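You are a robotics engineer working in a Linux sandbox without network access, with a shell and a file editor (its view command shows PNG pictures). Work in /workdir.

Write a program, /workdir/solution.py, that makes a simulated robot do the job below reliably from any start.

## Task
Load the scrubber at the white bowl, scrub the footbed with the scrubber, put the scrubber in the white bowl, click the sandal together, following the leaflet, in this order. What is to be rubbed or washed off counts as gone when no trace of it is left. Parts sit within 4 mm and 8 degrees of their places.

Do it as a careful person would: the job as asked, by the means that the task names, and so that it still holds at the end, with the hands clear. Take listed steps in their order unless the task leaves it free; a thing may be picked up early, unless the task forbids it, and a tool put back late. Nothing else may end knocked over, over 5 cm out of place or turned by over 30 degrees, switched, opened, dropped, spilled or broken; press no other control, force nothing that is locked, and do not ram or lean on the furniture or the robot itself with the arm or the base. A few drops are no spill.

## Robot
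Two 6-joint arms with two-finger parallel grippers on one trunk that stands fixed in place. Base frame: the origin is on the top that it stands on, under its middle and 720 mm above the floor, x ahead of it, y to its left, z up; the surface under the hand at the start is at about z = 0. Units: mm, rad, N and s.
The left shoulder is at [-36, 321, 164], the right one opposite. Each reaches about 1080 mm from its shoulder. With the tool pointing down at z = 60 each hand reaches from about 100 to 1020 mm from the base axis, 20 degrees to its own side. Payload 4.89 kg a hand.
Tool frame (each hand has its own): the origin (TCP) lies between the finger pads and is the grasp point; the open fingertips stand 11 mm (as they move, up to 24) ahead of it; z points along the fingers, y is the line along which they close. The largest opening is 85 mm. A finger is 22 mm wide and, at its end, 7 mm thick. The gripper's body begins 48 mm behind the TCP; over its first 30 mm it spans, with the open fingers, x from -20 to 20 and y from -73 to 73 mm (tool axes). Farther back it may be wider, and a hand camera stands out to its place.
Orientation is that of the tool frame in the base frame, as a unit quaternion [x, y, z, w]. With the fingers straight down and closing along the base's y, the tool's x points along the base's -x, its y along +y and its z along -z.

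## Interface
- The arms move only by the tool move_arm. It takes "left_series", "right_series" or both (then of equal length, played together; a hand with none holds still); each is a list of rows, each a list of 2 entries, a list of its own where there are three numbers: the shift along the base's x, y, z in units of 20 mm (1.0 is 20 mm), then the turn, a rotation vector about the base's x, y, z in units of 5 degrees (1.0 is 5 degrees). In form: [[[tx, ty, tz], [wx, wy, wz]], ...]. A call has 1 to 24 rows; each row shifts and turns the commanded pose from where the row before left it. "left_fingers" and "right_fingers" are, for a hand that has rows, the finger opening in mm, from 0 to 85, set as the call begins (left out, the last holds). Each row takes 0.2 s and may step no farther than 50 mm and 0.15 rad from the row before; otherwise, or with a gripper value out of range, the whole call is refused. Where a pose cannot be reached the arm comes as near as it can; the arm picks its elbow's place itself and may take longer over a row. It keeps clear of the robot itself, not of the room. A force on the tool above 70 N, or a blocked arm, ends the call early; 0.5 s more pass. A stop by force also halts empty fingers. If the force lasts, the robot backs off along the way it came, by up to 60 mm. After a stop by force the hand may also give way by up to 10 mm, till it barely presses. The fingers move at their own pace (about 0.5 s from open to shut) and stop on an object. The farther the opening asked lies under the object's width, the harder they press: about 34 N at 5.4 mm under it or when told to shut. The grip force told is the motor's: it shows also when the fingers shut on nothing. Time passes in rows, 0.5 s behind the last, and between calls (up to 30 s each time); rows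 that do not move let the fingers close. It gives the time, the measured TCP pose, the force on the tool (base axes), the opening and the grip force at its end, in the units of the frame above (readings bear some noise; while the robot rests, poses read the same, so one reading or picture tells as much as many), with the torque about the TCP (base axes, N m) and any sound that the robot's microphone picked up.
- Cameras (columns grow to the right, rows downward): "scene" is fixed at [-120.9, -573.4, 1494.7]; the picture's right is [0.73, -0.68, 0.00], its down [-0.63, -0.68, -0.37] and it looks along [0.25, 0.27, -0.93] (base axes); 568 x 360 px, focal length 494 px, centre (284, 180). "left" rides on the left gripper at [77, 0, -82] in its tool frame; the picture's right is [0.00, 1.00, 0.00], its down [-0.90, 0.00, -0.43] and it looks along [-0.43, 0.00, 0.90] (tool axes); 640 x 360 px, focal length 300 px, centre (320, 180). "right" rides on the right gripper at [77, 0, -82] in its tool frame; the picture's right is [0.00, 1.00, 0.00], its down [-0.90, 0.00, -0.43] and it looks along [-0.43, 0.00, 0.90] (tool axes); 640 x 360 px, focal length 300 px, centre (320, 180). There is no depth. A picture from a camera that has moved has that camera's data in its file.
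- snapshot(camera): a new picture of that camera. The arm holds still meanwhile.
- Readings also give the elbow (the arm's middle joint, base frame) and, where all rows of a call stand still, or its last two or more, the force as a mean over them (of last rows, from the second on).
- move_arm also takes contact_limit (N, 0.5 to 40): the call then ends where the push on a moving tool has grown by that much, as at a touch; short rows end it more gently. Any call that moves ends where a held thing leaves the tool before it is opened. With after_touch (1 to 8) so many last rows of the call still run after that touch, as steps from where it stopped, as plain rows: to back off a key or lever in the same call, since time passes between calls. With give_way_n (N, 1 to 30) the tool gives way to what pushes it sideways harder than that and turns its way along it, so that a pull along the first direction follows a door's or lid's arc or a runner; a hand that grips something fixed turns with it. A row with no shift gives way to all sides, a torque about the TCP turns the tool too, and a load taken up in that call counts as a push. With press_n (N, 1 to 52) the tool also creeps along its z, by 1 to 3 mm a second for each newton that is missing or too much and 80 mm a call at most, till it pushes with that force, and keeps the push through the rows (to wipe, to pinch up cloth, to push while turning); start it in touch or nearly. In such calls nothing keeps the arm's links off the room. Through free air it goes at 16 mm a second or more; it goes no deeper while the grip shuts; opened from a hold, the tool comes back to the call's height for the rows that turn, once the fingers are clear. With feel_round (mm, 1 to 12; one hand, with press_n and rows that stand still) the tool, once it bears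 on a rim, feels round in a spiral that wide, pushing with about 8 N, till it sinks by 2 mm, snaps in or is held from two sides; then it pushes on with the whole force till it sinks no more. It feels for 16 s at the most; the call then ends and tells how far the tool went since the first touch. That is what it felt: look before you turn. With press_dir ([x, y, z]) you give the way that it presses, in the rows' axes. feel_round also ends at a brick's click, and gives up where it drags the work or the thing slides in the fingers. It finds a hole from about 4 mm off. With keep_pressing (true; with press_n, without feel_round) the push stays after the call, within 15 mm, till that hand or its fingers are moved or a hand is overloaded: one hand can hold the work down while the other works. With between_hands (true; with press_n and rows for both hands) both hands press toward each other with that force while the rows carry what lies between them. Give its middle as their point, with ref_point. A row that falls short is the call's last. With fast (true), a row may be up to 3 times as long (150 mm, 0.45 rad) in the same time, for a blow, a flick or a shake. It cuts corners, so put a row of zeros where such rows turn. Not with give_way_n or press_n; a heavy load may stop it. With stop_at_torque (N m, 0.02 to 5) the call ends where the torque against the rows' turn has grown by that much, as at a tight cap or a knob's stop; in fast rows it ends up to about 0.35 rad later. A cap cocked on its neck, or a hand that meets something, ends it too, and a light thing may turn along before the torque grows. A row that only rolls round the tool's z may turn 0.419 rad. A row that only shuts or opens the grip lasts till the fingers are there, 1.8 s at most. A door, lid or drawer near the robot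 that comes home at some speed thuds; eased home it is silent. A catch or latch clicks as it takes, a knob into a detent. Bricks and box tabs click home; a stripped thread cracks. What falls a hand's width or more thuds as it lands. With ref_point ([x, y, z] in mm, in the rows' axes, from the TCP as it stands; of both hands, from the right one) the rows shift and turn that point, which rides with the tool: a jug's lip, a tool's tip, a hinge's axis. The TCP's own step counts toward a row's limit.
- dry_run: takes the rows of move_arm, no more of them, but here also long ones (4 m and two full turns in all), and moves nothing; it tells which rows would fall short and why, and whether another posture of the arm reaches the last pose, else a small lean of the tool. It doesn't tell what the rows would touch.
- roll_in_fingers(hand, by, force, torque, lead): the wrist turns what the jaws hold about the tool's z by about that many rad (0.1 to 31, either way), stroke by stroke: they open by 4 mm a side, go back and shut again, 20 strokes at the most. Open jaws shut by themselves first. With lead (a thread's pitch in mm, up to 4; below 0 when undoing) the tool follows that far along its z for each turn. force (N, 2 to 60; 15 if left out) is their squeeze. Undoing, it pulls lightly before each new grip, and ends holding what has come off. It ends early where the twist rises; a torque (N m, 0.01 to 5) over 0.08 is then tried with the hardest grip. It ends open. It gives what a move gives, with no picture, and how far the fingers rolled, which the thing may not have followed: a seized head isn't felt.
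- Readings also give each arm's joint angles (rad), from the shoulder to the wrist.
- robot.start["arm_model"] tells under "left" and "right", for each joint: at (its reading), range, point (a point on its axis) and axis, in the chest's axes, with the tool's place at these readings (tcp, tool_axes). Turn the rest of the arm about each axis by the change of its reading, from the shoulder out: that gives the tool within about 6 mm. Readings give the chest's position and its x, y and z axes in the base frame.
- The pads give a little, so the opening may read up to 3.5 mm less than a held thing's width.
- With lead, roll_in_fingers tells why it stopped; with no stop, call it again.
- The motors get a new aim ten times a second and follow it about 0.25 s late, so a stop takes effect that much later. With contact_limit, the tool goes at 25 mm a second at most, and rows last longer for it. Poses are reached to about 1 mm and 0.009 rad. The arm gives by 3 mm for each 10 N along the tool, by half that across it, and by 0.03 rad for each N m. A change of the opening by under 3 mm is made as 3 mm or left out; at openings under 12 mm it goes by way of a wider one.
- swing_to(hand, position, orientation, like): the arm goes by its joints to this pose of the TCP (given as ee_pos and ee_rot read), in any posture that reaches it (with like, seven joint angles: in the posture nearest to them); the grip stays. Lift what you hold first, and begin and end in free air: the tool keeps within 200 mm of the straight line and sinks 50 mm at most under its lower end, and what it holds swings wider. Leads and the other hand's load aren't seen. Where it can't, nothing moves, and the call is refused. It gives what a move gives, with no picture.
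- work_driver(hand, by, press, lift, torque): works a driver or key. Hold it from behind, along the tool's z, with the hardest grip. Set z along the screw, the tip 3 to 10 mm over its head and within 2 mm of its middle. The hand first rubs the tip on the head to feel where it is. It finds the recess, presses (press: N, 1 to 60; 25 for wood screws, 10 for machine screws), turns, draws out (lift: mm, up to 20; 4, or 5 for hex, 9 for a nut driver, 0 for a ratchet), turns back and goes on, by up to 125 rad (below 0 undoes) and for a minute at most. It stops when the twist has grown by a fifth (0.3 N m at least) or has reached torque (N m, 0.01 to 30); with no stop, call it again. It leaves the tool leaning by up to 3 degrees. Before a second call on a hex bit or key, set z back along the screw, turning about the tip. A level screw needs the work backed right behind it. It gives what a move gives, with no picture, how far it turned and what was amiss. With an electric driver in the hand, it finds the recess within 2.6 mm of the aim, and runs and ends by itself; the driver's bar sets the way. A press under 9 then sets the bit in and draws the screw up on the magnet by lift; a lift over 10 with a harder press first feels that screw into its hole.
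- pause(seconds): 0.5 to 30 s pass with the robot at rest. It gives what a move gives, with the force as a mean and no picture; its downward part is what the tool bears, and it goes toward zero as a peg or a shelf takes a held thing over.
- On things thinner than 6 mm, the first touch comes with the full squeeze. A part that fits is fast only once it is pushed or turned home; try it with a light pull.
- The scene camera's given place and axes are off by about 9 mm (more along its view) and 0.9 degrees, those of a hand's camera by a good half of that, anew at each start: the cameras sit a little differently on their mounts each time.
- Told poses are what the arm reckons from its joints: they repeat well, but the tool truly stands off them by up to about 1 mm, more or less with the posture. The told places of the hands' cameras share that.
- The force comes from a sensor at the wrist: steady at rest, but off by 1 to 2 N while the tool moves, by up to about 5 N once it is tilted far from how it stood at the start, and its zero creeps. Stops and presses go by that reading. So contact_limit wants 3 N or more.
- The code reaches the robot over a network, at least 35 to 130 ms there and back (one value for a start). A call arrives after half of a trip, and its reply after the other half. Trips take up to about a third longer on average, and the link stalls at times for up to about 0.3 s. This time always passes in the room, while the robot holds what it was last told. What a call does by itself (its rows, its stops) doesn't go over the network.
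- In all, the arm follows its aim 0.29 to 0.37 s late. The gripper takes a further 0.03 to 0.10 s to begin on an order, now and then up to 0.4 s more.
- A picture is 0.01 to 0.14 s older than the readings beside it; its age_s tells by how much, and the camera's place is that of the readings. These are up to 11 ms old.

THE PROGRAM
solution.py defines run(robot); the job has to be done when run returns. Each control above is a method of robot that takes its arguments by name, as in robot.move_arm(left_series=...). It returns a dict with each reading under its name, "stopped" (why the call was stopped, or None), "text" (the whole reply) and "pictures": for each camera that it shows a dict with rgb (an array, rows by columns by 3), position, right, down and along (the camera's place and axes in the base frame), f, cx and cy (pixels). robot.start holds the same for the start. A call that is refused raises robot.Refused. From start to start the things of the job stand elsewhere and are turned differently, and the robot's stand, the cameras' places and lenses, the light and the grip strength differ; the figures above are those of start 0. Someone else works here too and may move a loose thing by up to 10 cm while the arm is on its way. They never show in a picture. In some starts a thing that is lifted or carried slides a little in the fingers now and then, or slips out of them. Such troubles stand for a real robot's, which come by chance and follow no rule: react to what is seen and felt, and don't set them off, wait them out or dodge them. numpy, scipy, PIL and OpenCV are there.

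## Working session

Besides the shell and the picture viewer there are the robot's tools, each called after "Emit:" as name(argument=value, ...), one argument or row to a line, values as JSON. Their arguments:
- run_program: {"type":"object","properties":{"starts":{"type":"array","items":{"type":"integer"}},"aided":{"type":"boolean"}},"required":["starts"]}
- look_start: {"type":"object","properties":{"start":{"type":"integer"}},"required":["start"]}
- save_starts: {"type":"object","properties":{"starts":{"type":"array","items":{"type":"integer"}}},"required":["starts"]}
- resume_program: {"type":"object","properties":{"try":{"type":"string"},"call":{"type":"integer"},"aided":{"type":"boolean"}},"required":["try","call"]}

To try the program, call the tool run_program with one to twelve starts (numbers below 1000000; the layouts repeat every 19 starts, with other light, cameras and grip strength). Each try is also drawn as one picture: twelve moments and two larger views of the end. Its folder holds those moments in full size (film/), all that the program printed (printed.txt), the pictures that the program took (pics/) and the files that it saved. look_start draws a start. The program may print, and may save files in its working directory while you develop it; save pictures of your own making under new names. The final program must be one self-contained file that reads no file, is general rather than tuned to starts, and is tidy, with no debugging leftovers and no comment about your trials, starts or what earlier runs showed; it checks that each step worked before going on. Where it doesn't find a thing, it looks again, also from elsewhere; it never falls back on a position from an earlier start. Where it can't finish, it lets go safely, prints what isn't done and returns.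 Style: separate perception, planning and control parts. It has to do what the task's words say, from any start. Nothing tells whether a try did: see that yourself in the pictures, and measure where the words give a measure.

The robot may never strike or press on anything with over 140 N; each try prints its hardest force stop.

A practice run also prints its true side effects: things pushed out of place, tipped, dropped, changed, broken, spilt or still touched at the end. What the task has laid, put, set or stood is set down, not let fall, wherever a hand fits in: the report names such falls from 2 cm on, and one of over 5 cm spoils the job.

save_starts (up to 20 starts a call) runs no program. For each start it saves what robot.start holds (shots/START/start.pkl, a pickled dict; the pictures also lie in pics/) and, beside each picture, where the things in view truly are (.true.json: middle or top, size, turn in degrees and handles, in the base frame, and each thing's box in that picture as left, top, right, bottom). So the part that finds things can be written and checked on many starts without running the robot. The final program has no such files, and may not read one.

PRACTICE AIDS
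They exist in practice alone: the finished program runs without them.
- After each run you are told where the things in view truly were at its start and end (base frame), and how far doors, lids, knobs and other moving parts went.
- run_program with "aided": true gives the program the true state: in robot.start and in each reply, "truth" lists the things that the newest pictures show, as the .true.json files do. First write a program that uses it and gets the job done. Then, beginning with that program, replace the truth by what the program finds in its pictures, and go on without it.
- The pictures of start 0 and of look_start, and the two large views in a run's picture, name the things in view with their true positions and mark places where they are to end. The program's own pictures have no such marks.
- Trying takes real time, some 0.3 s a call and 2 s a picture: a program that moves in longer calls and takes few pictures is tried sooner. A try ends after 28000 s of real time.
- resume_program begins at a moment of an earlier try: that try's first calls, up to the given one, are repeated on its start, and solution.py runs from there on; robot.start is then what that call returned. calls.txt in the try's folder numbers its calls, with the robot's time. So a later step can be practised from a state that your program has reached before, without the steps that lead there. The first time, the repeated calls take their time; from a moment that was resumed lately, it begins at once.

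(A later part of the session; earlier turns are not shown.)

```bash
cd /workdir; cat src/a_geometry.py src/b_models.py
```

```text
"""Scrub the footbed and click the buckle sandal together.

The file has five parts: geometry, models of the things, perception, planning and control.
Lengths are in mm and angles in degrees unless a name says otherwise; poses are 4x4 matrices.
"""
import collections
import contextlib
import copy
import dataclasses
import functools
import itertools

import cv2
import numpy as np
from scipy.interpolate import CubicSpline
from scipy.ndimage import maximum_filter
from scipy.optimize import least_squares
from scipy.spatial import ConvexHull, KDTree
from scipy.spatial.transform import Rotation

# ======================================================================================
# Geometry
# ======================================================================================

X, Y, Z = np.eye(3)


def shift(x, y=None, z=None):
    pose = np.eye(4)
    pose[:3, 3] = x if y is None else (x, y, z)
    return pose


def turn(axis, degrees):
    pose = np.eye(4)
    pose[:3, :3] = Rotation.from_rotvec(np.radians(degrees) * np.asarray(axis, float)).as_matrix()
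    return pose


def pose_of(rotation, position):
    pose = shift(position)
    pose[:3, :3] = rotation[:3, :3]
    return pose


def inverse(pose):
    return pose_of(pose[:3, :3].T, -pose[:3, :3].T @ pose[:3, 3])


def carry(pose, points):
    return np.asarray(points, float) @ pose[:3, :3].T + pose[:3, 3]


def unit(vectors):
    vectors = np.asarray(vectors, float)
    return vectors / np.maximum(np.linalg.norm(vectors, axis=-1, keepdims=True), 1e-9)


def wrap(degrees):
    return (degrees + 180) % 360 - 180


def bearing(vector):
    return np.degrees(np.arctan2(vector[1], vector[0]))


def angle_between(a, b):
    return np.degrees(np.arccos(np.clip(unit(a) @ unit(b), -1, 1)))


def rotation_between(start, end):
    """Rotation vector (degrees, base axes) that turns one pose into the other."""
    return np.degrees(Rotation.from_matrix(end[:3, :3] @ start[:3, :3].T).as_rotvec())


def gap(a, b):
    return np.linalg.norm(a[:3, 3] - b[:3, 3]), np.linalg.norm(rotation_between(a, b))


def nudged(pose, step):
    """The pose shifted by step[:3] and turned about its own origin by step[3:], in base axes."""
    spin = Rotation.from_rotvec(np.radians(step[3:])).as_matrix()
    return pose_of(spin @ pose[:3, :3], pose[:3, 3] + step[:3])


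def swing(start, end):
    """The shortest turn that takes one direction to the other."""
    return turn(unit(np.cross(start, end)), angle_between(start, end))


def raised(pose, height):
    return shift(0, 0, height) @ pose


def at_height(pose, height):
    return raised(pose, height - pose[2, 3])


DOWN = turn(Y, 180)


def hand_pose(position, yaw=0.0, lean=0.0):
    """Fingers down, turned by yaw; a positive lean tips the camera's side of the hand upward."""
    return shift(position) @ turn(Z, yaw) @ turn(Y, lean) @ DOWN


# ======================================================================================
# Models of the things and of the hand
# ======================================================================================
# A model is a union of convex pieces, each given by its corner points. A thing's origin is
# the middle of its underside; on the sandal, x points to the toe.

TABLE_TOP, BOARD_TOP = 0.0, 8.0


def box(xs, ys, zs):
    return np.array(list(itertools.product(xs, ys, zs)), float)


def rounded(half_x, half_y, radius, steps=5):
    """Outline of a rectangle with round corners."""
    points = []
    for quarter, (sx, sy) in enumerate(((1, 1), (-1, 1), (-1, -1), (1, -1))):
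        angles = np.radians(90 * quarter + np.linspace(0, 90, steps))
        points.append(np.c_[sx * (half_x - radius) + radius * np.cos(angles),
                            sy * (half_y - radius) + radius * np.sin(angles)])
    return np.vstack(points)


def circle(radius, x=0.0, y=0.0, steps=24):
    angles = np.arange(steps) * 2 * np.pi / steps
    return np.c_[x + radius * np.cos(angles), y + radius * np.sin(angles)]


def stack(*levels):
    """The piece that joins flat outlines, each given with its height."""
    return np.vstack([np.c_[outline, np.full(len(outline), z)] for outline, z in levels])


def prism(outline, bottom, top):
    return stack((outline, bottom), (outline, top))


def slab(knots, profile, cuts):
    """A smooth outline, drawn in by (height, inset) steps and cut at some x into pieces."""
    knots = np.vstack([knots, knots[:1]])
    along = np.r_[0, np.cumsum(np.linalg.norm(np.diff(knots, axis=0), axis=1))]
    curve = CubicSpline(along, knots, bc_type="periodic")
    at = np.linspace(0, along[-1], 140, endpoint=False)
    outline, inward = curve(at), unit(curve(at, 1)) @ [[0, 1], [-1, 0]]
    spans = [(outline[:, 0] > a - 2.5) & (outline[:, 0] < b + 2.5) for a, b in zip(cuts, cuts[1:])]
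    return [stack(*[((outline + inset * inward)[span], z) for z, inset in profile]) for span in spans]


def arch(knots, width, foot, block):
    """A strap: a band through (y, z, thickness) knots, with two feet and a block on top."""
    band = CubicSpline(np.arange(len(knots)), knots)
    sections = []
    for at in np.linspace(0, len(knots) - 1, 9):
        y, z, thickness = band(at)
        slope = unit(band(at, 1)[:2])
        rim = box((-width / 2, width / 2), (-thickness / 2, thickness / 2), (0,))
        sections.append(np.c_[rim[:, 0], y + slope[1] * rim[:, 1], z - slope[0] * rim[:, 1]])
    half = [np.vstack(pair) for pair in zip(sections, sections[1:])]
    half.append(box((-width / 2, width / 2), foot[:2], (0, foot[2])))
    top = box((-width / 2, width / 2), (-block[0], block[0]), block[1:])
    return half + [piece * (1, -1, 1) for piece in half] + [top]


class Shape:
    """Pieces that show in a picture by one look; a flat mark is seen only from its front."""

    def __init__(self, look, pieces, weight=1.0, front=None):
        self.look, self.pieces, self.weight, self.front = look, pieces, weight, front
        self.corners = np.vstack(pieces)
        self.splits = np.cumsum([len(piece) for piece in pieces])[:-1]


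class Thing:
    """A body with marks, the turns that leave it alike, and the ways in which it can rest."""

    def __init__(self, name, body, marks=(), alike=(), rests=(), round_=False):
        self.name, self.body, self.marks, self.round = name, body, list(marks), round_
        corners = np.vstack([shape.corners for shape in (body, *marks)])
        self.middle = (corners.min(axis=0) + corners.max(axis=0)) / 2
        self.radius = np.linalg.norm(corners - self.middle, axis=1).max()
        about = shift(self.middle)
        self.alike = [np.eye(4)] + [about @ spin @ inverse(about) for spin in alike]
        self.rests = []
        for spin in (np.eye(4), *rests):
            rest = spin @ inverse(about)
            self.rests.append(raised(rest, -carry(rest, corners)[:, 2].min()))
        self.skin = skin_of([piece for shape in (body, *marks) for piece in shape.pieces
                             if shape.front is None])


def skin_of(pieces, spacing=3.0):
    """Points spread over the faces of the pieces."""
    points = []
    for piece in pieces:
        for a, b, c in piece[ConvexHull(piece, qhull_options="QJ").simplices]:
            count = int(max(np.linalg.norm([b - a, c - a, c - b], axis=1)) / spacing) + 1
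            u, v = np.mgrid[0:count + 1, 0:count + 1].reshape(2, -1, 1) / count
            points.append((a + u * (b - a) + v * (c - a))[(u + v)[:, 0] < 1.001])
    points = np.vstack(points)
    return points[np.unique(np.round(points / spacing), axis=0, return_index=True)[1]]


HALF_TURN, FLIP, ON_SIDE, ON_END = turn(Z, 180), turn(X, 180), turn(Y, 90), turn(X, 90)
PAD_HEIGHT = 12.0


def make_pad(look, half_x, half_y, radius, holes):
    is_round = radius == half_x
    body = Shape(look, [prism(circle(radius, steps=32) if is_round else rounded(half_x, half_y, radius), 0, PAD_HEIGHT)])
    marks = [Shape("hole", [stack((circle(3.65, *hole), z)) for hole in holes], front=front)
             for z, front in ((PAD_HEIGHT, Z), (0, -Z))]
    return Thing(look + " pad", body, marks, (HALF_TURN, FLIP, FLIP @ HALF_TURN),
                 (ON_SIDE, ON_END), is_round)


def make_strap(name, width, knots, foot, block, marks=()):
    thing = Thing(name, Shape("dark", arch(np.array(knots), width, foot, block)), marks,
                  (HALF_TURN,), (ON_SIDE, FLIP))
    thing.width, thing.top, thing.foot_y = width, block[2], (foot[0] + foot[1]) / 2
    return thing


GREEN_PAD = make_pad("green", 16.9, 26.85, 7.1, [(0, -14), (0, 14)])
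ORANGE_PAD = make_pad("orange", 18.9, 14.95, 7.1, [(-9, 0), (9, 0)])
BLUE_PAD = make_pad("blue", 18.8, 18.8, 18.8, [(0, 0)])

NARROW_KNOTS = [(49.4, 10, 10.5), (48.7, 19, 6.9), (42.9, 31.4, 5.1), (32.2, 40.1, 5.4), (14, 44.7, 5.3)]
WIDE_KNOTS = [(42.4, 10.1, 10.8), (41.7, 25, 6.3), (37.3, 38.6, 5.1), (29.2, 49.4, 5.2), (14, 56.9, 5.4)]
STUD = Shape("pale", [box((-3.9, 3.9), (-3.9, 3.9), (68,))], 3.0, Z)
NARROW_STRAP = make_strap("narrow strap", 27.7, NARROW_KNOTS, (44.1, 53.8, 10), (15.1, 42, 48.7))
WIDE_STRAP = make_strap("wide strap", 41.6, WIDE_KNOTS, (37.4, 47.3, 10.5), (15.3, 54.1, 61.9), [STUD])
PADS, STRAPS = (GREEN_PAD, ORANGE_PAD, BLUE_PAD), (NARROW_STRAP, WIDE_STRAP)

BUCKLE = Thing(
    "buckle", Shape("pale", [box((-16, 16), (-15, 15), (0, 10))], 0.0),
    [Shape("pale", [box((-15.1, 15.1), (-14.2, 14.2), (10,))], 0.5, Z),
     Shape("hole", [box((-11.5, 11.5), (y - 3.85, y + 3.85), (10,)) for y in (-6.2, 6.2)], 2.0, Z)],
    (HALF_TURN,), (FLIP, ON_SIDE, ON_END))

FOOTBED_KNOTS = [(-117.5, 0.5), (-108.2, -21.7), (-84.9, -32.3), (-64.1, -29.8), (-34, -25.9), (1.1, -30.3),
                 (28.6, -37.4), (58.4, -41.7), (90.9, -33.8), (111.2, -15), (117.2, 6.5), (110.1, 25.9),
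                 (90.8, 37.6), (58.5, 41.8), (28.7, 38.1), (1.1, 30.8), (-34, 25.9), (-64.1, 29.7),
                 (-87.8, 31.9), (-108.7, 21.2)]
FOOTBED = Thing("footbed", Shape("pale", slab(FOOTBED_KNOTS, ((0, 2.5), (2.5, 0), (9, 0), (11.5, 2.2)),
                                              (-120, -72, -55, -40, -25, -10, 8, 28, 120))))
FOOTBED_TOP = 11.0

SOLE_KNOTS = [(-128, 0), (-119, -25.5), (-99, -40), (-75, -44.5), (-35, -47.5), (15, -53.5), (57.5, -57.5),
              (94, -48), (120, -24.5), (129, 7.5), (118, 37.5), (94, 52), (57.5, 56.5), (15, 53), (-35, 47.3),
              (-75, 44.5), (-99, 40), (-119, 26.5)]
SOLE_FLOOR, SOLE_LEDGE, SOLE_TOP = 10.0, 22.0, 30.0


def pegs(look, *places):
    return Shape(look, [stack((circle(2.8, *at), SOLE_FLOOR), (circle(2.8, *at), 18.5), (circle(2.3, *at), 20))
                        for at in places])


def tabs(x, y, half_length, half_width=1.95):
    return Shape("pale", [box((x - half_length, x + half_length), (side * y - half_width, side * y + half_width),
                              (SOLE_TOP,)) for side in (-1, 1)], front=Z)


GREEN_PEGS, ORANGE_PEGS = pegs("green", (54, -14), (54, 14)), pegs("orange", (-23, 0), (-5, 0))
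BLUE_PEGS, NARROW_TABS, WIDE_TABS = pegs("blue", (-76, 0)), tabs(56, 49.0, 9.4), tabs(-4, 42.5, 16.4)
SOLE = Thing(
    "sole",
    Shape("dark", slab(SOLE_KNOTS, ((0, 2), (4, 0), (SOLE_LEDGE, 0)), (-130, -70, -35, 5, 130))
          + slab(SOLE_KNOTS, ((SOLE_LEDGE, 0), (SOLE_TOP, 1)), (-130, -75, 90, 130))[::2], 0.1),
    [GREEN_PEGS, ORANGE_PEGS, BLUE_PEGS, NARROW_TABS, WIDE_TABS])

SCRUBBER = Thing(
    "scrubber", Shape("red", [stack((circle(10), 51), (circle(12.3), 54), (circle(12.3), 82), (circle(10), 85))]),
    [Shape("yellow", [prism(circle(16.6), 15, 25), prism(circle(8.5), 25, 53)]),
     Shape("dark", [prism(circle(14), 0, 15)], 0.0)], rests=(turn(Y, 95), turn(Y, 50)), round_=True)

BOWL_FLOOR, BOWL_TOP, BOWL_RADIUS = 5.0, 60.5, 55.0
BOWL = Thing("white bowl", Shape("white", [stack((circle(47, steps=40), 0), (circle(BOWL_RADIUS, steps=40), BOWL_TOP))], 0.0),
             [Shape("white", [stack((circle(53.4, steps=48), BOWL_TOP))], front=Z)], round_=True)
BOWL.skin = BOWL.skin[(BOWL.skin[:, 2] < BOWL_TOP - 0.1) | (np.hypot(*BOWL.skin[:, :2].T) > BOWL_RADIUS - 4)]

CUP = Thing("cup", Shape("cream", [stack((circle(33, steps=32), 0), (circle(38, steps=32), 95))]), round_=True)

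# The board; its place is given in the frame of the footbed, which lies on its rails between its pins.
BOARD_IN_FOOTBED = shift(-1, 68, 0)
BOARD_HALF = np.array([145.0, 120.0])
BOARD_PINS = [prism(circle(3, x, y, 8), BOARD_TOP, 21)
              for x, y in ((-75, -31), (-75, -104), (70, -22), (70, -113), (123, -60), (-120, -66))]
BOARD_RAILS = [box((x - 5, x + 5), (-90, -45), (BOARD_TOP, 15)) for x in (-84, -12, 35, 90)]
BOARD = Thing("board", Shape("wood", [box(*np.outer(BOARD_HALF, (-1, 1)), (0, BOARD_TOP)), *BOARD_PINS, *BOARD_RAILS]))

# Each part's seat in the frame of the sole, and the mark that it then covers.
SEATS = {
    GREEN_PAD: (shift(54, 0, SOLE_FLOOR), GREEN_PEGS),
    ORANGE_PAD: (shift(-14, 0, SOLE_FLOOR), ORANGE_PEGS),
    BLUE_PAD: (shift(-76, 0, SOLE_FLOOR), BLUE_PEGS),
    FOOTBED: (shift(0, 0, SOLE_LEDGE), None),
    NARROW_STRAP: (shift(56, 0, SOLE_LEDGE), NARROW_TABS),
    WIDE_STRAP: (shift(-4, 0, SOLE_LEDGE), WIDE_TABS),
    BUCKLE: (shift(-4, 0, SOLE_LEDGE + WIDE_STRAP.top), STUD),
}
SEATED_FOOTBED = Shape("pale", [carry(SEATS[FOOTBED][0], piece) for piece in FOOTBED.body.pieces], 0.1)
SEATED_STUD = Shape("pale", [carry(SEATS[WIDE_STRAP][0], STUD.corners)], 3.0, Z)

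MOUNT = shift(77, 0, -82) @ turn(Y, -25.45) @ turn(Z, 90)
FULL_OPENING = 85.0


def fingertip(opening):
    """How far the fingertips stand ahead of the grasp point."""
    return np.interp(opening, (0, 25, 40, 60, 72, 85), (24.1, 23.8, 22.4, 19.0, 15.8, 11.0))


def hand_boxes(opening):
    """The hand as (low corner, high corner) boxes in the tool frame; the first two are the pads."""
    inner, tip = opening / 2, fingertip(opening)
    finger = [((-11, inner, tip - 38), (11, inner + 7, tip)),
              ((-9, inner + 7, tip - 40), (9, inner + 13.5, tip - 7)),
              ((-14, inner, tip - 46), (14, inner + 22, tip - 36)),
              ((-20, inner - 8, tip - 62), (20, inner + 36, tip - 44))]
    boxes = []
    for low, high in finger:
        boxes += [(low, high), ((low[0], -high[1], low[2]), (high[0], -low[1], high[2]))]
    reach = min(76.0, inner + 62)
    boxes += [((-20, -reach, -100), (20, reach, tip - 62)), ((-18, -30, -100), (18, 30, -49)),
              ((-40, -40, -290), (40, 40, -98)), ((-56, -19, -124), (-30, 19, -83)),
              ((38, -22, -128), (99, 22, -82))]
    return np.array(boxes, float)


def finger_pads(opening):
    """The two pads as the hand's own camera sees them."""
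    face = np.vstack([rounded(11, 11, 4.0)[:10] + (0, -0.4), [(-11, -26.5), (11, -26.5)]])
    pad = prism(face, opening / 2, opening / 2 + 6.6)[:, (0, 2, 1)]
    return Shape("shade", [pad, pad * (1, -1, 1)])
```

```bash
cd /workdir; cat src/c_perception.py
```

```text
# ======================================================================================
# Perception
# ======================================================================================


def ramp(values, zero, one):
    return np.clip((values - zero) / (one - zero), 0, 1)


def sample(image, pixels):
    """The image at an array of (column, row) places with two leading axes."""
    pixels = pixels.astype(np.float32)
    return cv2.remap(image, pixels[..., 0], pixels[..., 1], cv2.INTER_LINEAR, borderMode=cv2.BORDER_REPLICATE)


class Camera:
    """What is learnt about a hand's camera: how it sits on its mount and how it shows grey."""

    def __init__(self):
        self.correction, self.grey = np.eye(4), np.full(3, 125.0)


class View:
    """One picture of a hand's camera, with the place that it was taken from."""

    def __init__(self, camera, picture, opening):
        axes = Rotation.from_matrix(np.array([picture[key] for key in ("right", "down", "along")]).T)
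        self.camera, self.opening, self.rgb = camera, opening, picture["rgb"]
        self.told = pose_of(axes.as_matrix(), picture["position"])
        self.tool = self.told @ inverse(MOUNT)
        self.focal, self.centre = picture["f"], np.array([picture["cx"], picture["cy"]]) - 0.5
        self.held = None
        self.cache = {}

    @property
    def pose(self):
        return self.told @ self.camera.correction

    def from_tool(self, tool=np.eye(4)):
        """The same picture in a world that has the tool at the given pose."""
        view = copy.copy(self)
        view.told, view.tool, view.held = tool @ MOUNT, tool, None
        return view

    def project(self, points):
        local = carry(inverse(self.pose), points)
        return self.focal * local[..., :2] / np.maximum(local[..., 2:], 5.0) + self.centre

    def rays(self, pixels):
        flat = (pixels - self.centre) / self.focal
        return unit(np.concatenate([flat, np.ones_like(flat[..., :1])], -1) @ self.pose[:3, :3].T)

    def cover(self, pieces, pose, margin=0):
        """The mask of the pixels that the pieces fill."""
        mask = np.zeros(self.rgb.shape[:2], np.uint8)
        for piece in pieces:
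            corners = np.clip(self.project(carry(pose, piece)), -2000, 2000)
            cv2.fillConvexPoly(mask, cv2.convexHull(np.round(corners * 8).astype(np.int32)), 1, shift=3)
        return cv2.dilate(mask, np.ones((2 * margin + 1,) * 2, np.uint8))

    def clear(self, hiding=()):
        """The mask of the pixels that neither the hand, its load nor the given things hide."""
        if "hand" not in self.cache:
            boxes = hand_boxes(self.opening)[:8]
            self.cache["hand"] = self.cover([box(*ends.T) for ends in boxes], self.tool, 2)
        hidden = self.cache["hand"].copy()
        for thing, pose in hiding:
            hidden |= self.cover(thing.body.pieces, pose, 2)
        if self.held:
            hidden |= self.cover(self.held[0].body.pieces, self.tool @ self.held[1], 5)
        hidden[:2] = hidden[-2:] = hidden[:, :2] = hidden[:, -2:] = 1
        return 1 - hidden

    @property
    def colour(self):
        """The picture in units of the table's grey."""
        return cv2.GaussianBlur(self.rgb / self.camera.grey, (0, 0), 0.6).astype(np.float32)

    def look(self, name):
        """How much each pixel looks like the named material, from 0 to 1."""
        if name not in self.cache:
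            self.cache[name] = material(self.colour, name).astype(np.float32)
        return self.cache[name]


def material(colour, name):
    red, green, blue = cv2.split(colour)
    light = (red + green + blue) / 3
    warm = (red - blue) / (3 * light + 0.16)
    leafy = (green - (red + blue) / 2) / (3 * light + 0.16)
    plain = ramp(np.hypot(warm, leafy), 0.13, 0.04)
    return {
        "dark": lambda: np.maximum(plain * ramp(light, 0.9, 0.4), ramp(light, 0.42, 0.25)),
        "shade": lambda: ramp(light, 1.6, 0.4),
        "hole": lambda: ramp(light / cv2.dilate(light + 0.05, np.ones((9, 9))), 0.95, 0.5),
        "pale": lambda: plain * (ramp(light, 0.3, 0.6) + ramp(light, 0.6, 1.2)) / 2,
        "white": lambda: ramp(np.hypot(warm, leafy), 0.16, 0.08) * ramp(light, 0.7, 1.6),
        "cream": lambda: ramp(warm, 0.008, 0.028) * ramp(warm, 0.11, 0.08) * ramp(np.abs(leafy), 0.05, 0.03),
        "green": lambda: ramp(leafy, 0.04, 0.17) * ramp(warm, 0.2, 0.1),
        "blue": lambda: ramp(warm, -0.06, -0.24),
        "orange": lambda: ramp(warm, 0.2, 0.36) * ramp(np.abs(leafy + 0.01), 0.11, 0.06),
        "red": lambda: ramp(leafy, -0.06, -0.14),
        "yellow": lambda: ramp(warm, 0.2, 0.33) * ramp(leafy, 0.02, 0.07),
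    }[name]()


def outline(view, shape, pose, clear, spacing=3.0):
    """Points on the shape's visible outline: their places in space and picture, and their normals."""
    corners = carry(pose, shape.corners)
    if shape.front is not None and unit(view.pose[:3, 3] - corners[0]) @ pose[:3, :3] @ shape.front < 0.25:
        return np.zeros((0, 3)), np.zeros((0, 2)), np.zeros((0, 2))
    flat = view.project(corners)
    hulls = [cv2.convexHull(piece, returnPoints=False)[:, 0] + first
             for first, piece in zip(np.r_[0, shape.splits], np.split(flat.astype(np.float32), shape.splits))]
    starts, ends = np.concatenate(hulls), np.concatenate([np.roll(hull, -1) for hull in hulls])
    sides = flat[ends] - flat[starts]
    lengths, outward = np.linalg.norm(sides, axis=1) + 1e-9, unit(sides) @ [[0, -1], [1, 0]]
    passed = np.cumsum(lengths)
    at = np.arange(spacing / 2, passed[-1], max(spacing, passed[-1] / 1500))
    side = np.searchsorted(passed, at)
    rest = ((passed[side] - at) / lengths[side])[:, None]
    points = corners[starts[side]] * rest + corners[ends[side]] * (1 - rest)
    pixels, normals = view.project(points), outward[side]
    beyond = (pixels + 0.1 * normals) @ outward.T - (flat[starts] * outward).sum(axis=1)
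    beyond = np.maximum.reduceat(beyond, np.cumsum([0] + [len(hull) for hull in hulls[:-1]]), axis=1)
    keep = (beyond.min(axis=1) > 0) & (pick(clear, pixels) == 1)
    return points[keep], pixels[keep], normals[keep]


def pick(image, pixels):
    """The image at the nearest whole pixels; the border stands for all that lies outside."""
    whole = (pixels + 0.5).astype(int)
    return image[np.clip(whole[..., 1], 0, image.shape[0] - 1), np.clip(whole[..., 0], 0, image.shape[1] - 1)]


def find_edges(view, look, pixels, normals, reach):
    """For each point, the way along its normal to the material's edge, and how plain that edge is."""
    if "colour" not in view.cache:
        view.cache["colour"] = view.colour
    steps = np.arange(-reach - 2, reach + 2.01, 0.5)
    lines = pixels[:, None] + steps[:, None] * normals[:, None]
    aside = (normals @ [[0, 1], [-1, 0]])[:, None]
    colour = sum(sample(view.cache["colour"], lines + k * aside) for k in (-1, 0, 1)) / 3
    likeness = sample(view.look(look), lines)
    change = colour[:, 2:] - colour[:, :-2]
    slope = np.linalg.norm(change - 0.5 * change.mean(axis=2, keepdims=True), axis=2)
    before, middle, after = slope[:, 2:-4], slope[:, 3:-3], slope[:, 4:-2]
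    contrast = np.clip(likeness[:, :-8] - likeness[:, 8:], 0, 1)
    sharp = np.clip(likeness[:, 3:-5] - likeness[:, 5:-3], 0, 1)
    score = (middle >= np.maximum(before, after)) * np.sqrt(middle * contrast * sharp)
    best = (score * np.exp(-0.7 * (steps[4:-4] / reach) ** 2)).argmax(axis=1)
    chosen = np.arange(len(best)), best
    bend = np.minimum(before[chosen] - 2 * middle[chosen] + after[chosen], -1e-6)
    offsets = steps[4:-4][best] + 0.25 * np.clip((before[chosen] - after[chosen]) / bend, -1, 1)
    return offsets, ramp(contrast[chosen], 0.08, 0.3) * ramp(middle[chosen], 0.008, 0.03) * (score[chosen] > 0)


Fit = collections.namedtuple("Fit", "pose support seen squash", defaults=[0.0])
LOOSE, FLAT = (20, 20, 10, 20, 20, 20), (20, 20, 2, 0.02, 0.02, 20)


def refine(shapes, sights, start, leeway=LOOSE, reaches=(6, 4, 3, 2, 2, 2), squash=None):
    """Moves a pose till the shapes' outlines lie on the edges in the (view, clear mask) sights.

    The leeway says how far the pose may be from the start, in shifts and turns along the world's
    axes. Where a squash is given (the share by which jaws narrow the thing along the world's y),
    it is fitted too. The support of the result is the share of the outline with an edge under it.
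    """
    pose, stiffness = start, 1 / np.r_[leeway, 1e-6 if squash is None else 0.05] ** 2
    centre = shapes[0].corners.mean(axis=0)
    start_pivot = start @ shift(centre)
    squash = start_squash = squash or 0.0
    support = seen = 0
    for reach in reaches:
        pivot = pose @ shift(centre)
        rows, misses, weights, tally = [], [], [], collections.defaultdict(list)
        for (view, clear), shape in itertools.product(sights, shapes):
            points, pixels, normals = outline(view, shape, np.diag((1, 1 - squash, 1, 1)) @ pose, clear)
            if shape.weight == 0 or len(points) == 0:
                continue
            offsets, plainness = find_edges(view, shape.look, pixels, normals, reach)
            depth = carry(inverse(view.pose), points)[:, 2:]
            pull = np.c_[normals * view.focal, -(normals * (pixels - view.centre)).sum(axis=1)] / depth
            pull = pull @ view.pose[:3, :3].T
            rows.append(np.c_[pull, np.radians(np.cross(points - pivot[:3, 3], pull)), -pull[:, 1] * points[:, 1]])
            misses.append(offsets)
            weights.append(plainness * shape.weight)
            tally[shape].append(plainness * ramp(np.abs(offsets), 1.8, 0.8))
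        if not rows:
            return Fit(pose, 0.0, 0, squash)
        rows, misses, weights = np.vstack(rows), np.concatenate(misses), np.concatenate(weights)
        drift = np.r_[pivot[:3, 3] - start_pivot[:3, 3], rotation_between(start_pivot, pivot), squash - start_squash]
        step = np.zeros(7)
        for _ in range(4):
            trust = weights / (1 + ((misses - rows @ step) / (0.3 * reach)) ** 2)
            step = np.linalg.solve(rows.T * trust @ rows + np.diag(stiffness),
                                   rows.T * trust @ misses - stiffness * drift)
        pose, squash = nudged(pivot, step[:6]) @ shift(-centre), squash + step[6]
        hits = [np.concatenate(parts) for parts in tally.values()]
        support = np.average([part.mean() for part in hits], weights=[len(part) ** 0.5 for part in hits])
        seen = sum(len(part) for part in hits)
    return Fit(pose, support, seen, squash)


def sweep(shapes, sights, pose, offsets):
    """A coarse score of the pose for each of many level shifts."""
    total, count = np.zeros(len(offsets)), np.full(len(offsets), 15.0)
    for (view, clear), shape in itertools.product(sights, shapes):
        points, pixels, normals = outline(view, shape, pose, np.ones_like(clear), 7.0)
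        if shape.weight == 0 or len(points) == 0:
            continue
        middle = points.mean(axis=0)
        moved = pixels + (view.project(middle + offsets) - view.project(middle))[:, None]
        likeness, visible = view.look(shape.look), pick(clear, moved)
        contrast = pick(likeness, moved - 2.5 * normals) - pick(likeness, moved + 3.0 * normals)
        total += (contrast * visible).sum(axis=1)
        count += visible.sum(axis=1)
    return total / count


def grid(xs, ys, z=0.0):
    return np.stack([*np.meshgrid(xs, ys, indexing="ij"), np.full((len(xs), len(ys)), z)], -1)


def likely_poses(thing, shapes, sights, area, rests, floor):
    """Rough poses at which the shapes, seen from above, stand out in the area ((x from, to), (y from, to))."""
    cell, found = 3.0, []
    half = int(thing.radius / cell) + 7
    cells = grid(*[np.arange(low - half * cell, high + half * cell, cell) for low, high in area])
    for rest in rests:
        shown = [shape for shape in shapes if shape.weight and (shape.front is None or rest[2, :3] @ shape.front > 0.5)]
        shares, sizes = [], [(stencil(shape, rest, half, cell) > 0).sum() ** 0.75 for shape in shown]
        for shape in shown:
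            total, seen = np.zeros(cells.shape[:2]), np.zeros(cells.shape[:2])
            level = cells + (floor + carry(rest, shape.corners)[:, 2].mean()) * Z
            for view, clear in sights:
                pixels = view.project(level)
                total += pick(view.look(shape.look), pixels) * pick(clear, pixels)
                seen += pick(clear, pixels)
            shares.append((total / (seen + 0.3)).astype(np.float32))
        upright = rest[2, 2] > 0.5
        whole = 1 if upright and thing.round else 180 if upright and len(thing.alike) > 1 else 360
        yaws = np.arange(0, whole, min(15, 500 // thing.radius))
        scores = np.array([np.average([cv2.filter2D(share, -1, stencil(shape, turn(Z, yaw) @ rest, half, cell))
                                       for shape, share in zip(shown, shares)], axis=0, weights=sizes)
                           for yaw in yaws])
        peaks = scores == maximum_filter(scores, (3, 5, 5), mode=("wrap", "nearest", "nearest"))
        peaks[:, :half] = peaks[:, -half:] = peaks[:, :, :half] = peaks[:, :, -half:] = False
        places = np.argwhere(peaks & (scores > 0.04))
        for k, i, j in places[np.argsort(-scores[tuple(places.T)])[:int(10 + thing.radius / 2)]]:
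            found.append(shift(cells[i, j] + floor * Z) @ turn(Z, yaws[k]) @ rest)
    return found


def stencil(shape, pose, half, cell):
    """A filter that weighs the shape's footprint against the band around it."""
    inside = np.zeros((2 * half + 1,) * 2, np.uint8)
    for piece in shape.pieces:
        corners = carry(pose, piece)[:, 1::-1] / cell + half
        cv2.fillConvexPoly(inside, cv2.convexHull(np.round(corners * 8).astype(np.int32)), 1, shift=3)
    band = cv2.dilate(inside, disc(5)) - inside
    return (inside / inside.sum() - band / band.sum()).astype(np.float32)


def best_sights(sights, thing, pose, count):
    """The sights that show most of the thing."""
    points = carry(pose, thing.skin[::max(1, len(thing.skin) // 60)])
    shares = [pick(clear, view.project(points)).mean() for view, clear in sights]
    return [sights[k] for k in np.argsort(shares)[::-1][:count] if shares[k] > 0.15]


def best_fit(thing, shapes, sights, guesses, leeway=LOOSE):
    """Sorts rough poses by a quick score, refines the better ones and returns the best fit."""
    steps = np.arange(-7.5, 7.6, 2.5)
    offsets, scored = grid(steps, steps).reshape(-1, 3), []
    for pose in guesses:
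        near = best_sights(sights, thing, pose, 6)
        scores = sweep(shapes, near[:4], pose, offsets)
        scored.append((scores.max(), shift(offsets[scores.argmax()]) @ pose, near))
    scored.sort(key=lambda entry: -entry[0])
    fits = [refine(shapes, near, pose, leeway, (8, 6, 4, 4, 3, 2, 2)) for _, pose, near in scored[:5]]
    return max(fits, key=lambda fit: fit.support * fit.seen / (fit.seen + 20), default=Fit(np.eye(4), 0.0, 0))


# --- Calibration of a hand's camera ---------------------------------------------------


def table_grey(views):
    """The colour in which the pictures show what is grey."""
    pixels = np.vstack([view.rgb[:210:4, ::4].reshape(-1, 3) for view in views]).astype(float)
    pixels = pixels[(pixels.min(axis=1) > 50) & (pixels.max(axis=1) < 235)]
    tint = np.ones(3)
    for tolerance in (0.3, 0.15, 0.08):
        balanced = pixels / tint
        grey = pixels[np.ptp(balanced, axis=1) < tolerance * balanced.max(axis=1)]
        tint = np.median(grey / grey.mean(axis=1, keepdims=True), axis=0)
    return tint * np.median(grey.mean(axis=1))


def common_points(views):
    """Rows of (view, other view, column, row, other column, other row) that show the same spot."""
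    sift, features, rows = cv2.SIFT_create(contrastThreshold=0.02), [], []
    for view in views:
        keys, looks = sift.detectAndCompute(cv2.cvtColor(view.rgb, cv2.COLOR_RGB2GRAY), view.clear())
        features.append((np.array([key.pt for key in keys]) - 0.25, looks))
    for i, j in itertools.combinations(range(len(views)), 2):
        if min(len(features[i][0]), len(features[j][0])) > 2:
            rows += [(i, j, *features[i][0][best.queryIdx], *features[j][0][best.trainIdx])
                     for best, second in cv2.BFMatcher().knnMatch(features[i][1], features[j][1], k=2)
                     if best.distance < 0.72 * second.distance]
    rows = np.array(rows).reshape(-1, 6)
    return rows[np.linalg.norm(rows[:, 2:4] - rows[:, 4:], axis=1) > 5]


def sight_lines(views, pairs):
    """Origins and directions of the two sight lines of each pair."""
    poses, lines = np.array([view.pose for view in views]), []
    for which, pixels in ((pairs[:, 0], pairs[:, 2:4]), (pairs[:, 1], pairs[:, 4:])):
        flat = np.c_[(pixels - views[0].centre) / views[0].focal, np.ones(len(pairs))]
        own = poses[which.astype(int)]
        lines += [own[:, :3, 3], unit(np.einsum("nij,nj->ni", own[:, :3, :3], flat))]
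    return lines


def skew(views, pairs):
    """By how many pixels the sight lines of each pair miss each other."""
    start, ray, other_start, other_ray = sight_lines(views, pairs)
    base = other_start - start
    scale = np.hypot(*[np.linalg.norm(np.cross(line, base), axis=1) for line in (ray, other_ray)])
    return views[0].focal * (np.cross(ray, other_ray) * base).sum(axis=1) / (scale + 1e-6)


def calibrate(camera, views):
    """Fits the camera's seat on its mount to views with open fingers; returns the spots that it saw.

    Spots seen from several places give its turn; the hand's own fingers then give its place.
    """
    camera.grey = table_grey(views)
    pairs = common_points(views)
    pairs = pairs[np.abs(skew(views, pairs)) < 20]
    pads = finger_pads(FULL_OPENING)
    fingers = []

    def misses(step):
        camera.correction = nudged(np.eye(4), step)
        on_fingers = [((view.project(points) - edges) * normals).sum(axis=1) * trust
                      for view, points, edges, normals, trust in fingers]
        return np.concatenate([skew(views, pairs), *on_fingers, step * (0.02, 0.02, 0.02, 0.1, 0.1, 0.1)])

    step = np.zeros(6)
    for reach in (0, 0, 6, 3, 2):
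        fingers = []
        for view in views if reach else ():
            own = view.from_tool()
            points, pixels, normals = outline(own, pads, np.eye(4), np.ones(view.rgb.shape[:2], np.uint8))
            free = (points[:, 2] > 6) | ((points[:, 0] < 0) & (points[:, 2] > -22))
            points, pixels, normals = points[free], pixels[free], normals[free]
            offsets, plainness = find_edges(own, pads.look, pixels, normals, reach)
            fingers.append((own, points, pixels + offsets[:, None] * normals, normals, 0.5 * plainness))
        step = least_squares(misses, step, loss="cauchy", f_scale=0.5 if step.any() else 2.0).x
    misses(step)
    for view in views:
        view.cache.clear()
    return meeting_points(views, pairs[np.abs(skew(views, pairs)) < 0.5])


def meeting_points(views, pairs):
    start, ray, other_start, other_ray = sight_lines(views, pairs)
    across = np.cross(ray, other_ray)
    spread = (across ** 2).sum(axis=1)
    distance = (np.cross(other_start - start, other_ray) * across).sum(axis=1) / (spread + 1e-9)
    return (start + distance[:, None] * ray)[(spread > 0.01) & (distance > 80)]


# --- What stands in the way -----------------------------------------------------------


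def standing_clutter(spots):
    """Points on what stands up from the table: clusters of spots, and a leaning sheet among them."""
    spots = spots[(spots[:, 2] > 35) & (spots[:, 2] < 300)]
    if len(spots) < 3:
        return np.zeros((0, 3))
    chance, sheet = np.random.default_rng(0), np.zeros((0, 3))
    for a, b, c in spots[chance.integers(len(spots), size=(600, 3))]:
        normal = unit(np.cross(b - a, c - a))
        on_it = spots[np.abs((spots - a) @ normal) < 2.5]
        if 0.2 < abs(normal[2]) < 0.75 and len(on_it) > len(sheet):
            sheet = on_it
    crowded = spots[np.array([len(near) for near in KDTree(spots).query_ball_point(spots, 8.0)]) >= 4]
    if len(sheet) < 20:
        return crowded
    middle = sheet.mean(axis=0)
    normal = np.linalg.svd(sheet - middle, full_matrices=False)[2][2]
    across = unit(np.cross(Z, normal))
    upward = np.cross(normal, across)
    low, high = np.percentile((sheet - middle) @ across, (2, 98))
    face = grid(np.arange(low - 110, high + 110, 8.0), np.arange(-300, 300, 8.0)).reshape(-1, 3)
    face = middle + face[:, :1] * across + face[:, 1:2] * upward
    return np.vstack([crowded, face[(face[:, 2] > 0) & (face[:, 2] < 250)]])


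# --- The things and their places ------------------------------------------------------

WORK_AREA = ((150, 520), (-680, 400))
RESTING = (4, 4, 0.7, 1, 1, 3)
LEVEL = (4, 4, 0.7, 0.02, 0.02, 3)
UNMOVED = (0.03,) * 6
IN_HAND, SLID = (1.5, 1, 3, 1, 1, 1), (0.01, 0.01, 3, 0.01, 0.01, 0.01)


def upright(thing, pose):
    """Of the poses that look alike, the one with the top most nearly up."""
    return max((pose @ spin for spin in thing.alike), key=lambda alike: round(alike[2, 2], 2))


def tilt_of(pose):
    return angle_between(pose[:3, 2], Z)


class Scene:
    """Where the things are believed to be, kept up to date from pictures."""

    def __init__(self):
        self.poses, self.fallen, self.mounted, self.clutter = {}, {}, [], np.zeros((0, 3))

    def shapes(self, thing):
        covered = [SEATS[part][1] for part in self.mounted]
        shapes = [thing.body] + [mark for mark in thing.marks if mark not in covered]
        if thing is SOLE and FOOTBED in self.mounted:
            shapes.append(SEATED_FOOTBED)
        if thing is SOLE and WIDE_STRAP in self.mounted and STUD not in covered:
            shapes.append(SEATED_STUD)
        return shapes

    def sights(self, thing, views, others=()):
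        """The views with masks that leave out what covers the thing, and the other things named."""
        if thing is FOOTBED:
            others = [part for part in self.mounted if part in STRAPS]
        elif thing is WIDE_STRAP and BUCKLE in self.mounted:
            others = [BUCKLE]
        hiding = [(other, self.poses[other]) for other in others if other in self.poses and other is not thing]
        return [(view, view.clear(hiding)) for view in views]

    def place(self, thing, pose):
        if thing is SOLE:
            for part in self.mounted:
                self.poses[part] = pose @ inverse(self.poses[SOLE]) @ self.poses[part]
        self.poses[thing] = upright(thing, pose)
        self.fallen.pop(thing, None)

    def lose(self, thing, pose):
        """Notes that a thing has fallen from the pose."""
        self.fallen[thing] = pose
        self.poses.pop(thing, None)

    def find(self, thing, views, area=WORK_AREA):
        """Searches the area for the thing, first standing as usual and then in its other rests."""
        shapes, is_large = self.shapes(thing), thing in (SOLE, BOWL, CUP)
        others = (SOLE, *STRAPS) if thing in STRAPS else ()
        sights, unmasked = self.sights(thing, views, others), self.sights(thing, views)
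        floor = TABLE_TOP if is_large or thing is SCRUBBER else 2 * BOARD_TOP if thing is FOOTBED else BOARD_TOP - 2
        fits = []
        for rest in thing.rests:
            guesses = likely_poses(thing, shapes, sights, area, [rest], floor)
            if thing in self.fallen and not fits:
                guesses += [at_height(self.fallen[thing], z) for z in (0, 8, 16, 22, 33)]
            fits.append(best_fit(thing, shapes, unmasked, guesses, FLAT if is_large else LOOSE))
            if is_clear(fits[-1], 0.7):
                break
        best = max(fits, key=lambda fit: fit.support * (fit.seen > 30))
        if is_clear(best, 0.52):
            self.place(thing, best.pose)
        return is_clear(best, 0.52)

    def follow(self, thing, views, leeway=RESTING, support=0.5):
        """Corrects the thing's pose from new views; fails if it is no longer about there."""
        shapes, sights = self.shapes(thing), self.sights(thing, views)
        fit = refine(shapes, sights, self.poses[thing], leeway)
        if leeway is RESTING and np.radians(tilt_of(fit.pose)) * thing.radius < 2:
            fit = refine(shapes, sights, pose_of(swing(fit.pose[:3, 2], Z) @ fit.pose, fit.pose[:3, 3]), LEVEL, (3, 2, 2))
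        if is_clear(fit, support):
            self.place(thing, fit.pose)
        return is_clear(fit, support)

    def obstacles(self, *without):
        return np.vstack([self.clutter] + [carry(pose, thing.skin) for thing, pose in self.poses.items()
                                           if thing not in without])


def misfit(thing, pose, goal):
    """How far a thing is from a goal, and by how much it is turned, as far as that matters."""
    away = np.linalg.norm(carry(pose, thing.middle) - carry(goal, thing.middle))
    if thing.round:
        return away, min(angle_between((pose @ alike)[:3, 2], goal[:3, 2]) for alike in thing.alike)
    return away, min(gap(pose @ alike, goal)[1] for alike in thing.alike)


def shows_in_bowl(view, bowl):
    """Whether the scrubber's handle shows within the bowl, seen from above."""
    room = view.cover([prism(circle(BOWL_RADIUS - 5), BOWL_FLOOR, 90)], bowl) * view.clear()
    return (view.look(SCRUBBER.body.look) * room).sum() > 0.02 * max(room.sum(), 2000)


def is_clear(fit, support):
    return fit.support >= support and fit.seen >= 25


def fit_in_hand(thing, view, guess, squash):
    """The pose of a held thing in the tool frame.

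    Of the straps and the footbed too little shows to better the grasp's own precision, so only
    their sliding downward is followed unless they plainly sit otherwise.
    """
    tool = turn(Y, np.degrees(np.arctan2(guess[0, 2], -guess[2, 2])))
    own, start, shapes = view.from_tool(tool), tool @ guess, [thing.body] + thing.marks
    sights, trusted = [(own, own.clear())], thing in (FOOTBED, *STRAPS)
    fit = max((refine(shapes, sights, shift(0, 0, drop) @ start, SLID if trusted else IN_HAND, squash=narrowing)
               for drop in (0, 4) for narrowing in {0.0, squash}), key=lambda fit: fit.support)
    if fit.support < (0.35 if trusted else 0.6):
        grasp = tool @ shift(0, 0, 15)
        for x, z, swivel in itertools.product((-8, 0, 8), (0, 7), (-12, 0, 12)):
            moved = shift(x, 0, z) @ grasp @ turn(Y, swivel) @ inverse(grasp) @ start
            other = refine(shapes, sights, moved, IN_HAND, (8, 6, 4, 3, 2, 2), squash)
            if other.support > max(fit.support + 0.1, 0.8 if trusted else 0.5) and other.seen > 0.6 * fit.seen:
                fit = other
    return fit._replace(pose=inverse(tool) @ fit.pose)


# --- Dirt -----------------------------------------------------------------------------

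DIRT_CONTRAST = 0.055


def dirt_spots(views, pose):
    """The square millimetres of the footbed that are darker than their surroundings in every view of them."""
    cells = grid(np.arange(-120.0, 121), np.arange(-45.0, 46), FOOTBED_TOP)
    face = np.zeros(cells.shape[:2], np.uint8)
    cv2.fillPoly(face, [np.round(np.array(FOOTBED_KNOTS)[:, ::-1] + (45, 120)).astype(np.int32)], 1)
    face = cv2.erode(face, disc(4))
    dirty, seen = np.ones_like(face), np.zeros_like(face)
    for view in views:
        pixels = view.project(carry(pose, cells))
        shown = face * pick(view.clear(), pixels)
        light = sample(view.colour.mean(axis=2), pixels) * shown
        plain = cv2.morphologyEx(light, cv2.MORPH_CLOSE, np.ones((5, 1)))
        plain = cv2.GaussianBlur(plain * shown, (0, 0), 1.0) / (cv2.GaussianBlur(shown * 1.0, (0, 0), 1.0) + 1e-6) * shown
        around = cv2.erode(np.where(cv2.dilate(shown, disc(5)), cv2.dilate(plain, disc(9)), np.inf), disc(9))
        dirty &= (plain < (1 - DIRT_CONTRAST) * around) | (shown == 0)
        seen |= shown
    return cells[(dirty & seen) == 1], seen.sum() / face.sum()


def disc(radius):
    return cv2.getStructuringElement(cv2.MORPH_ELLIPSE, (2 * radius + 1,) * 2)
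```

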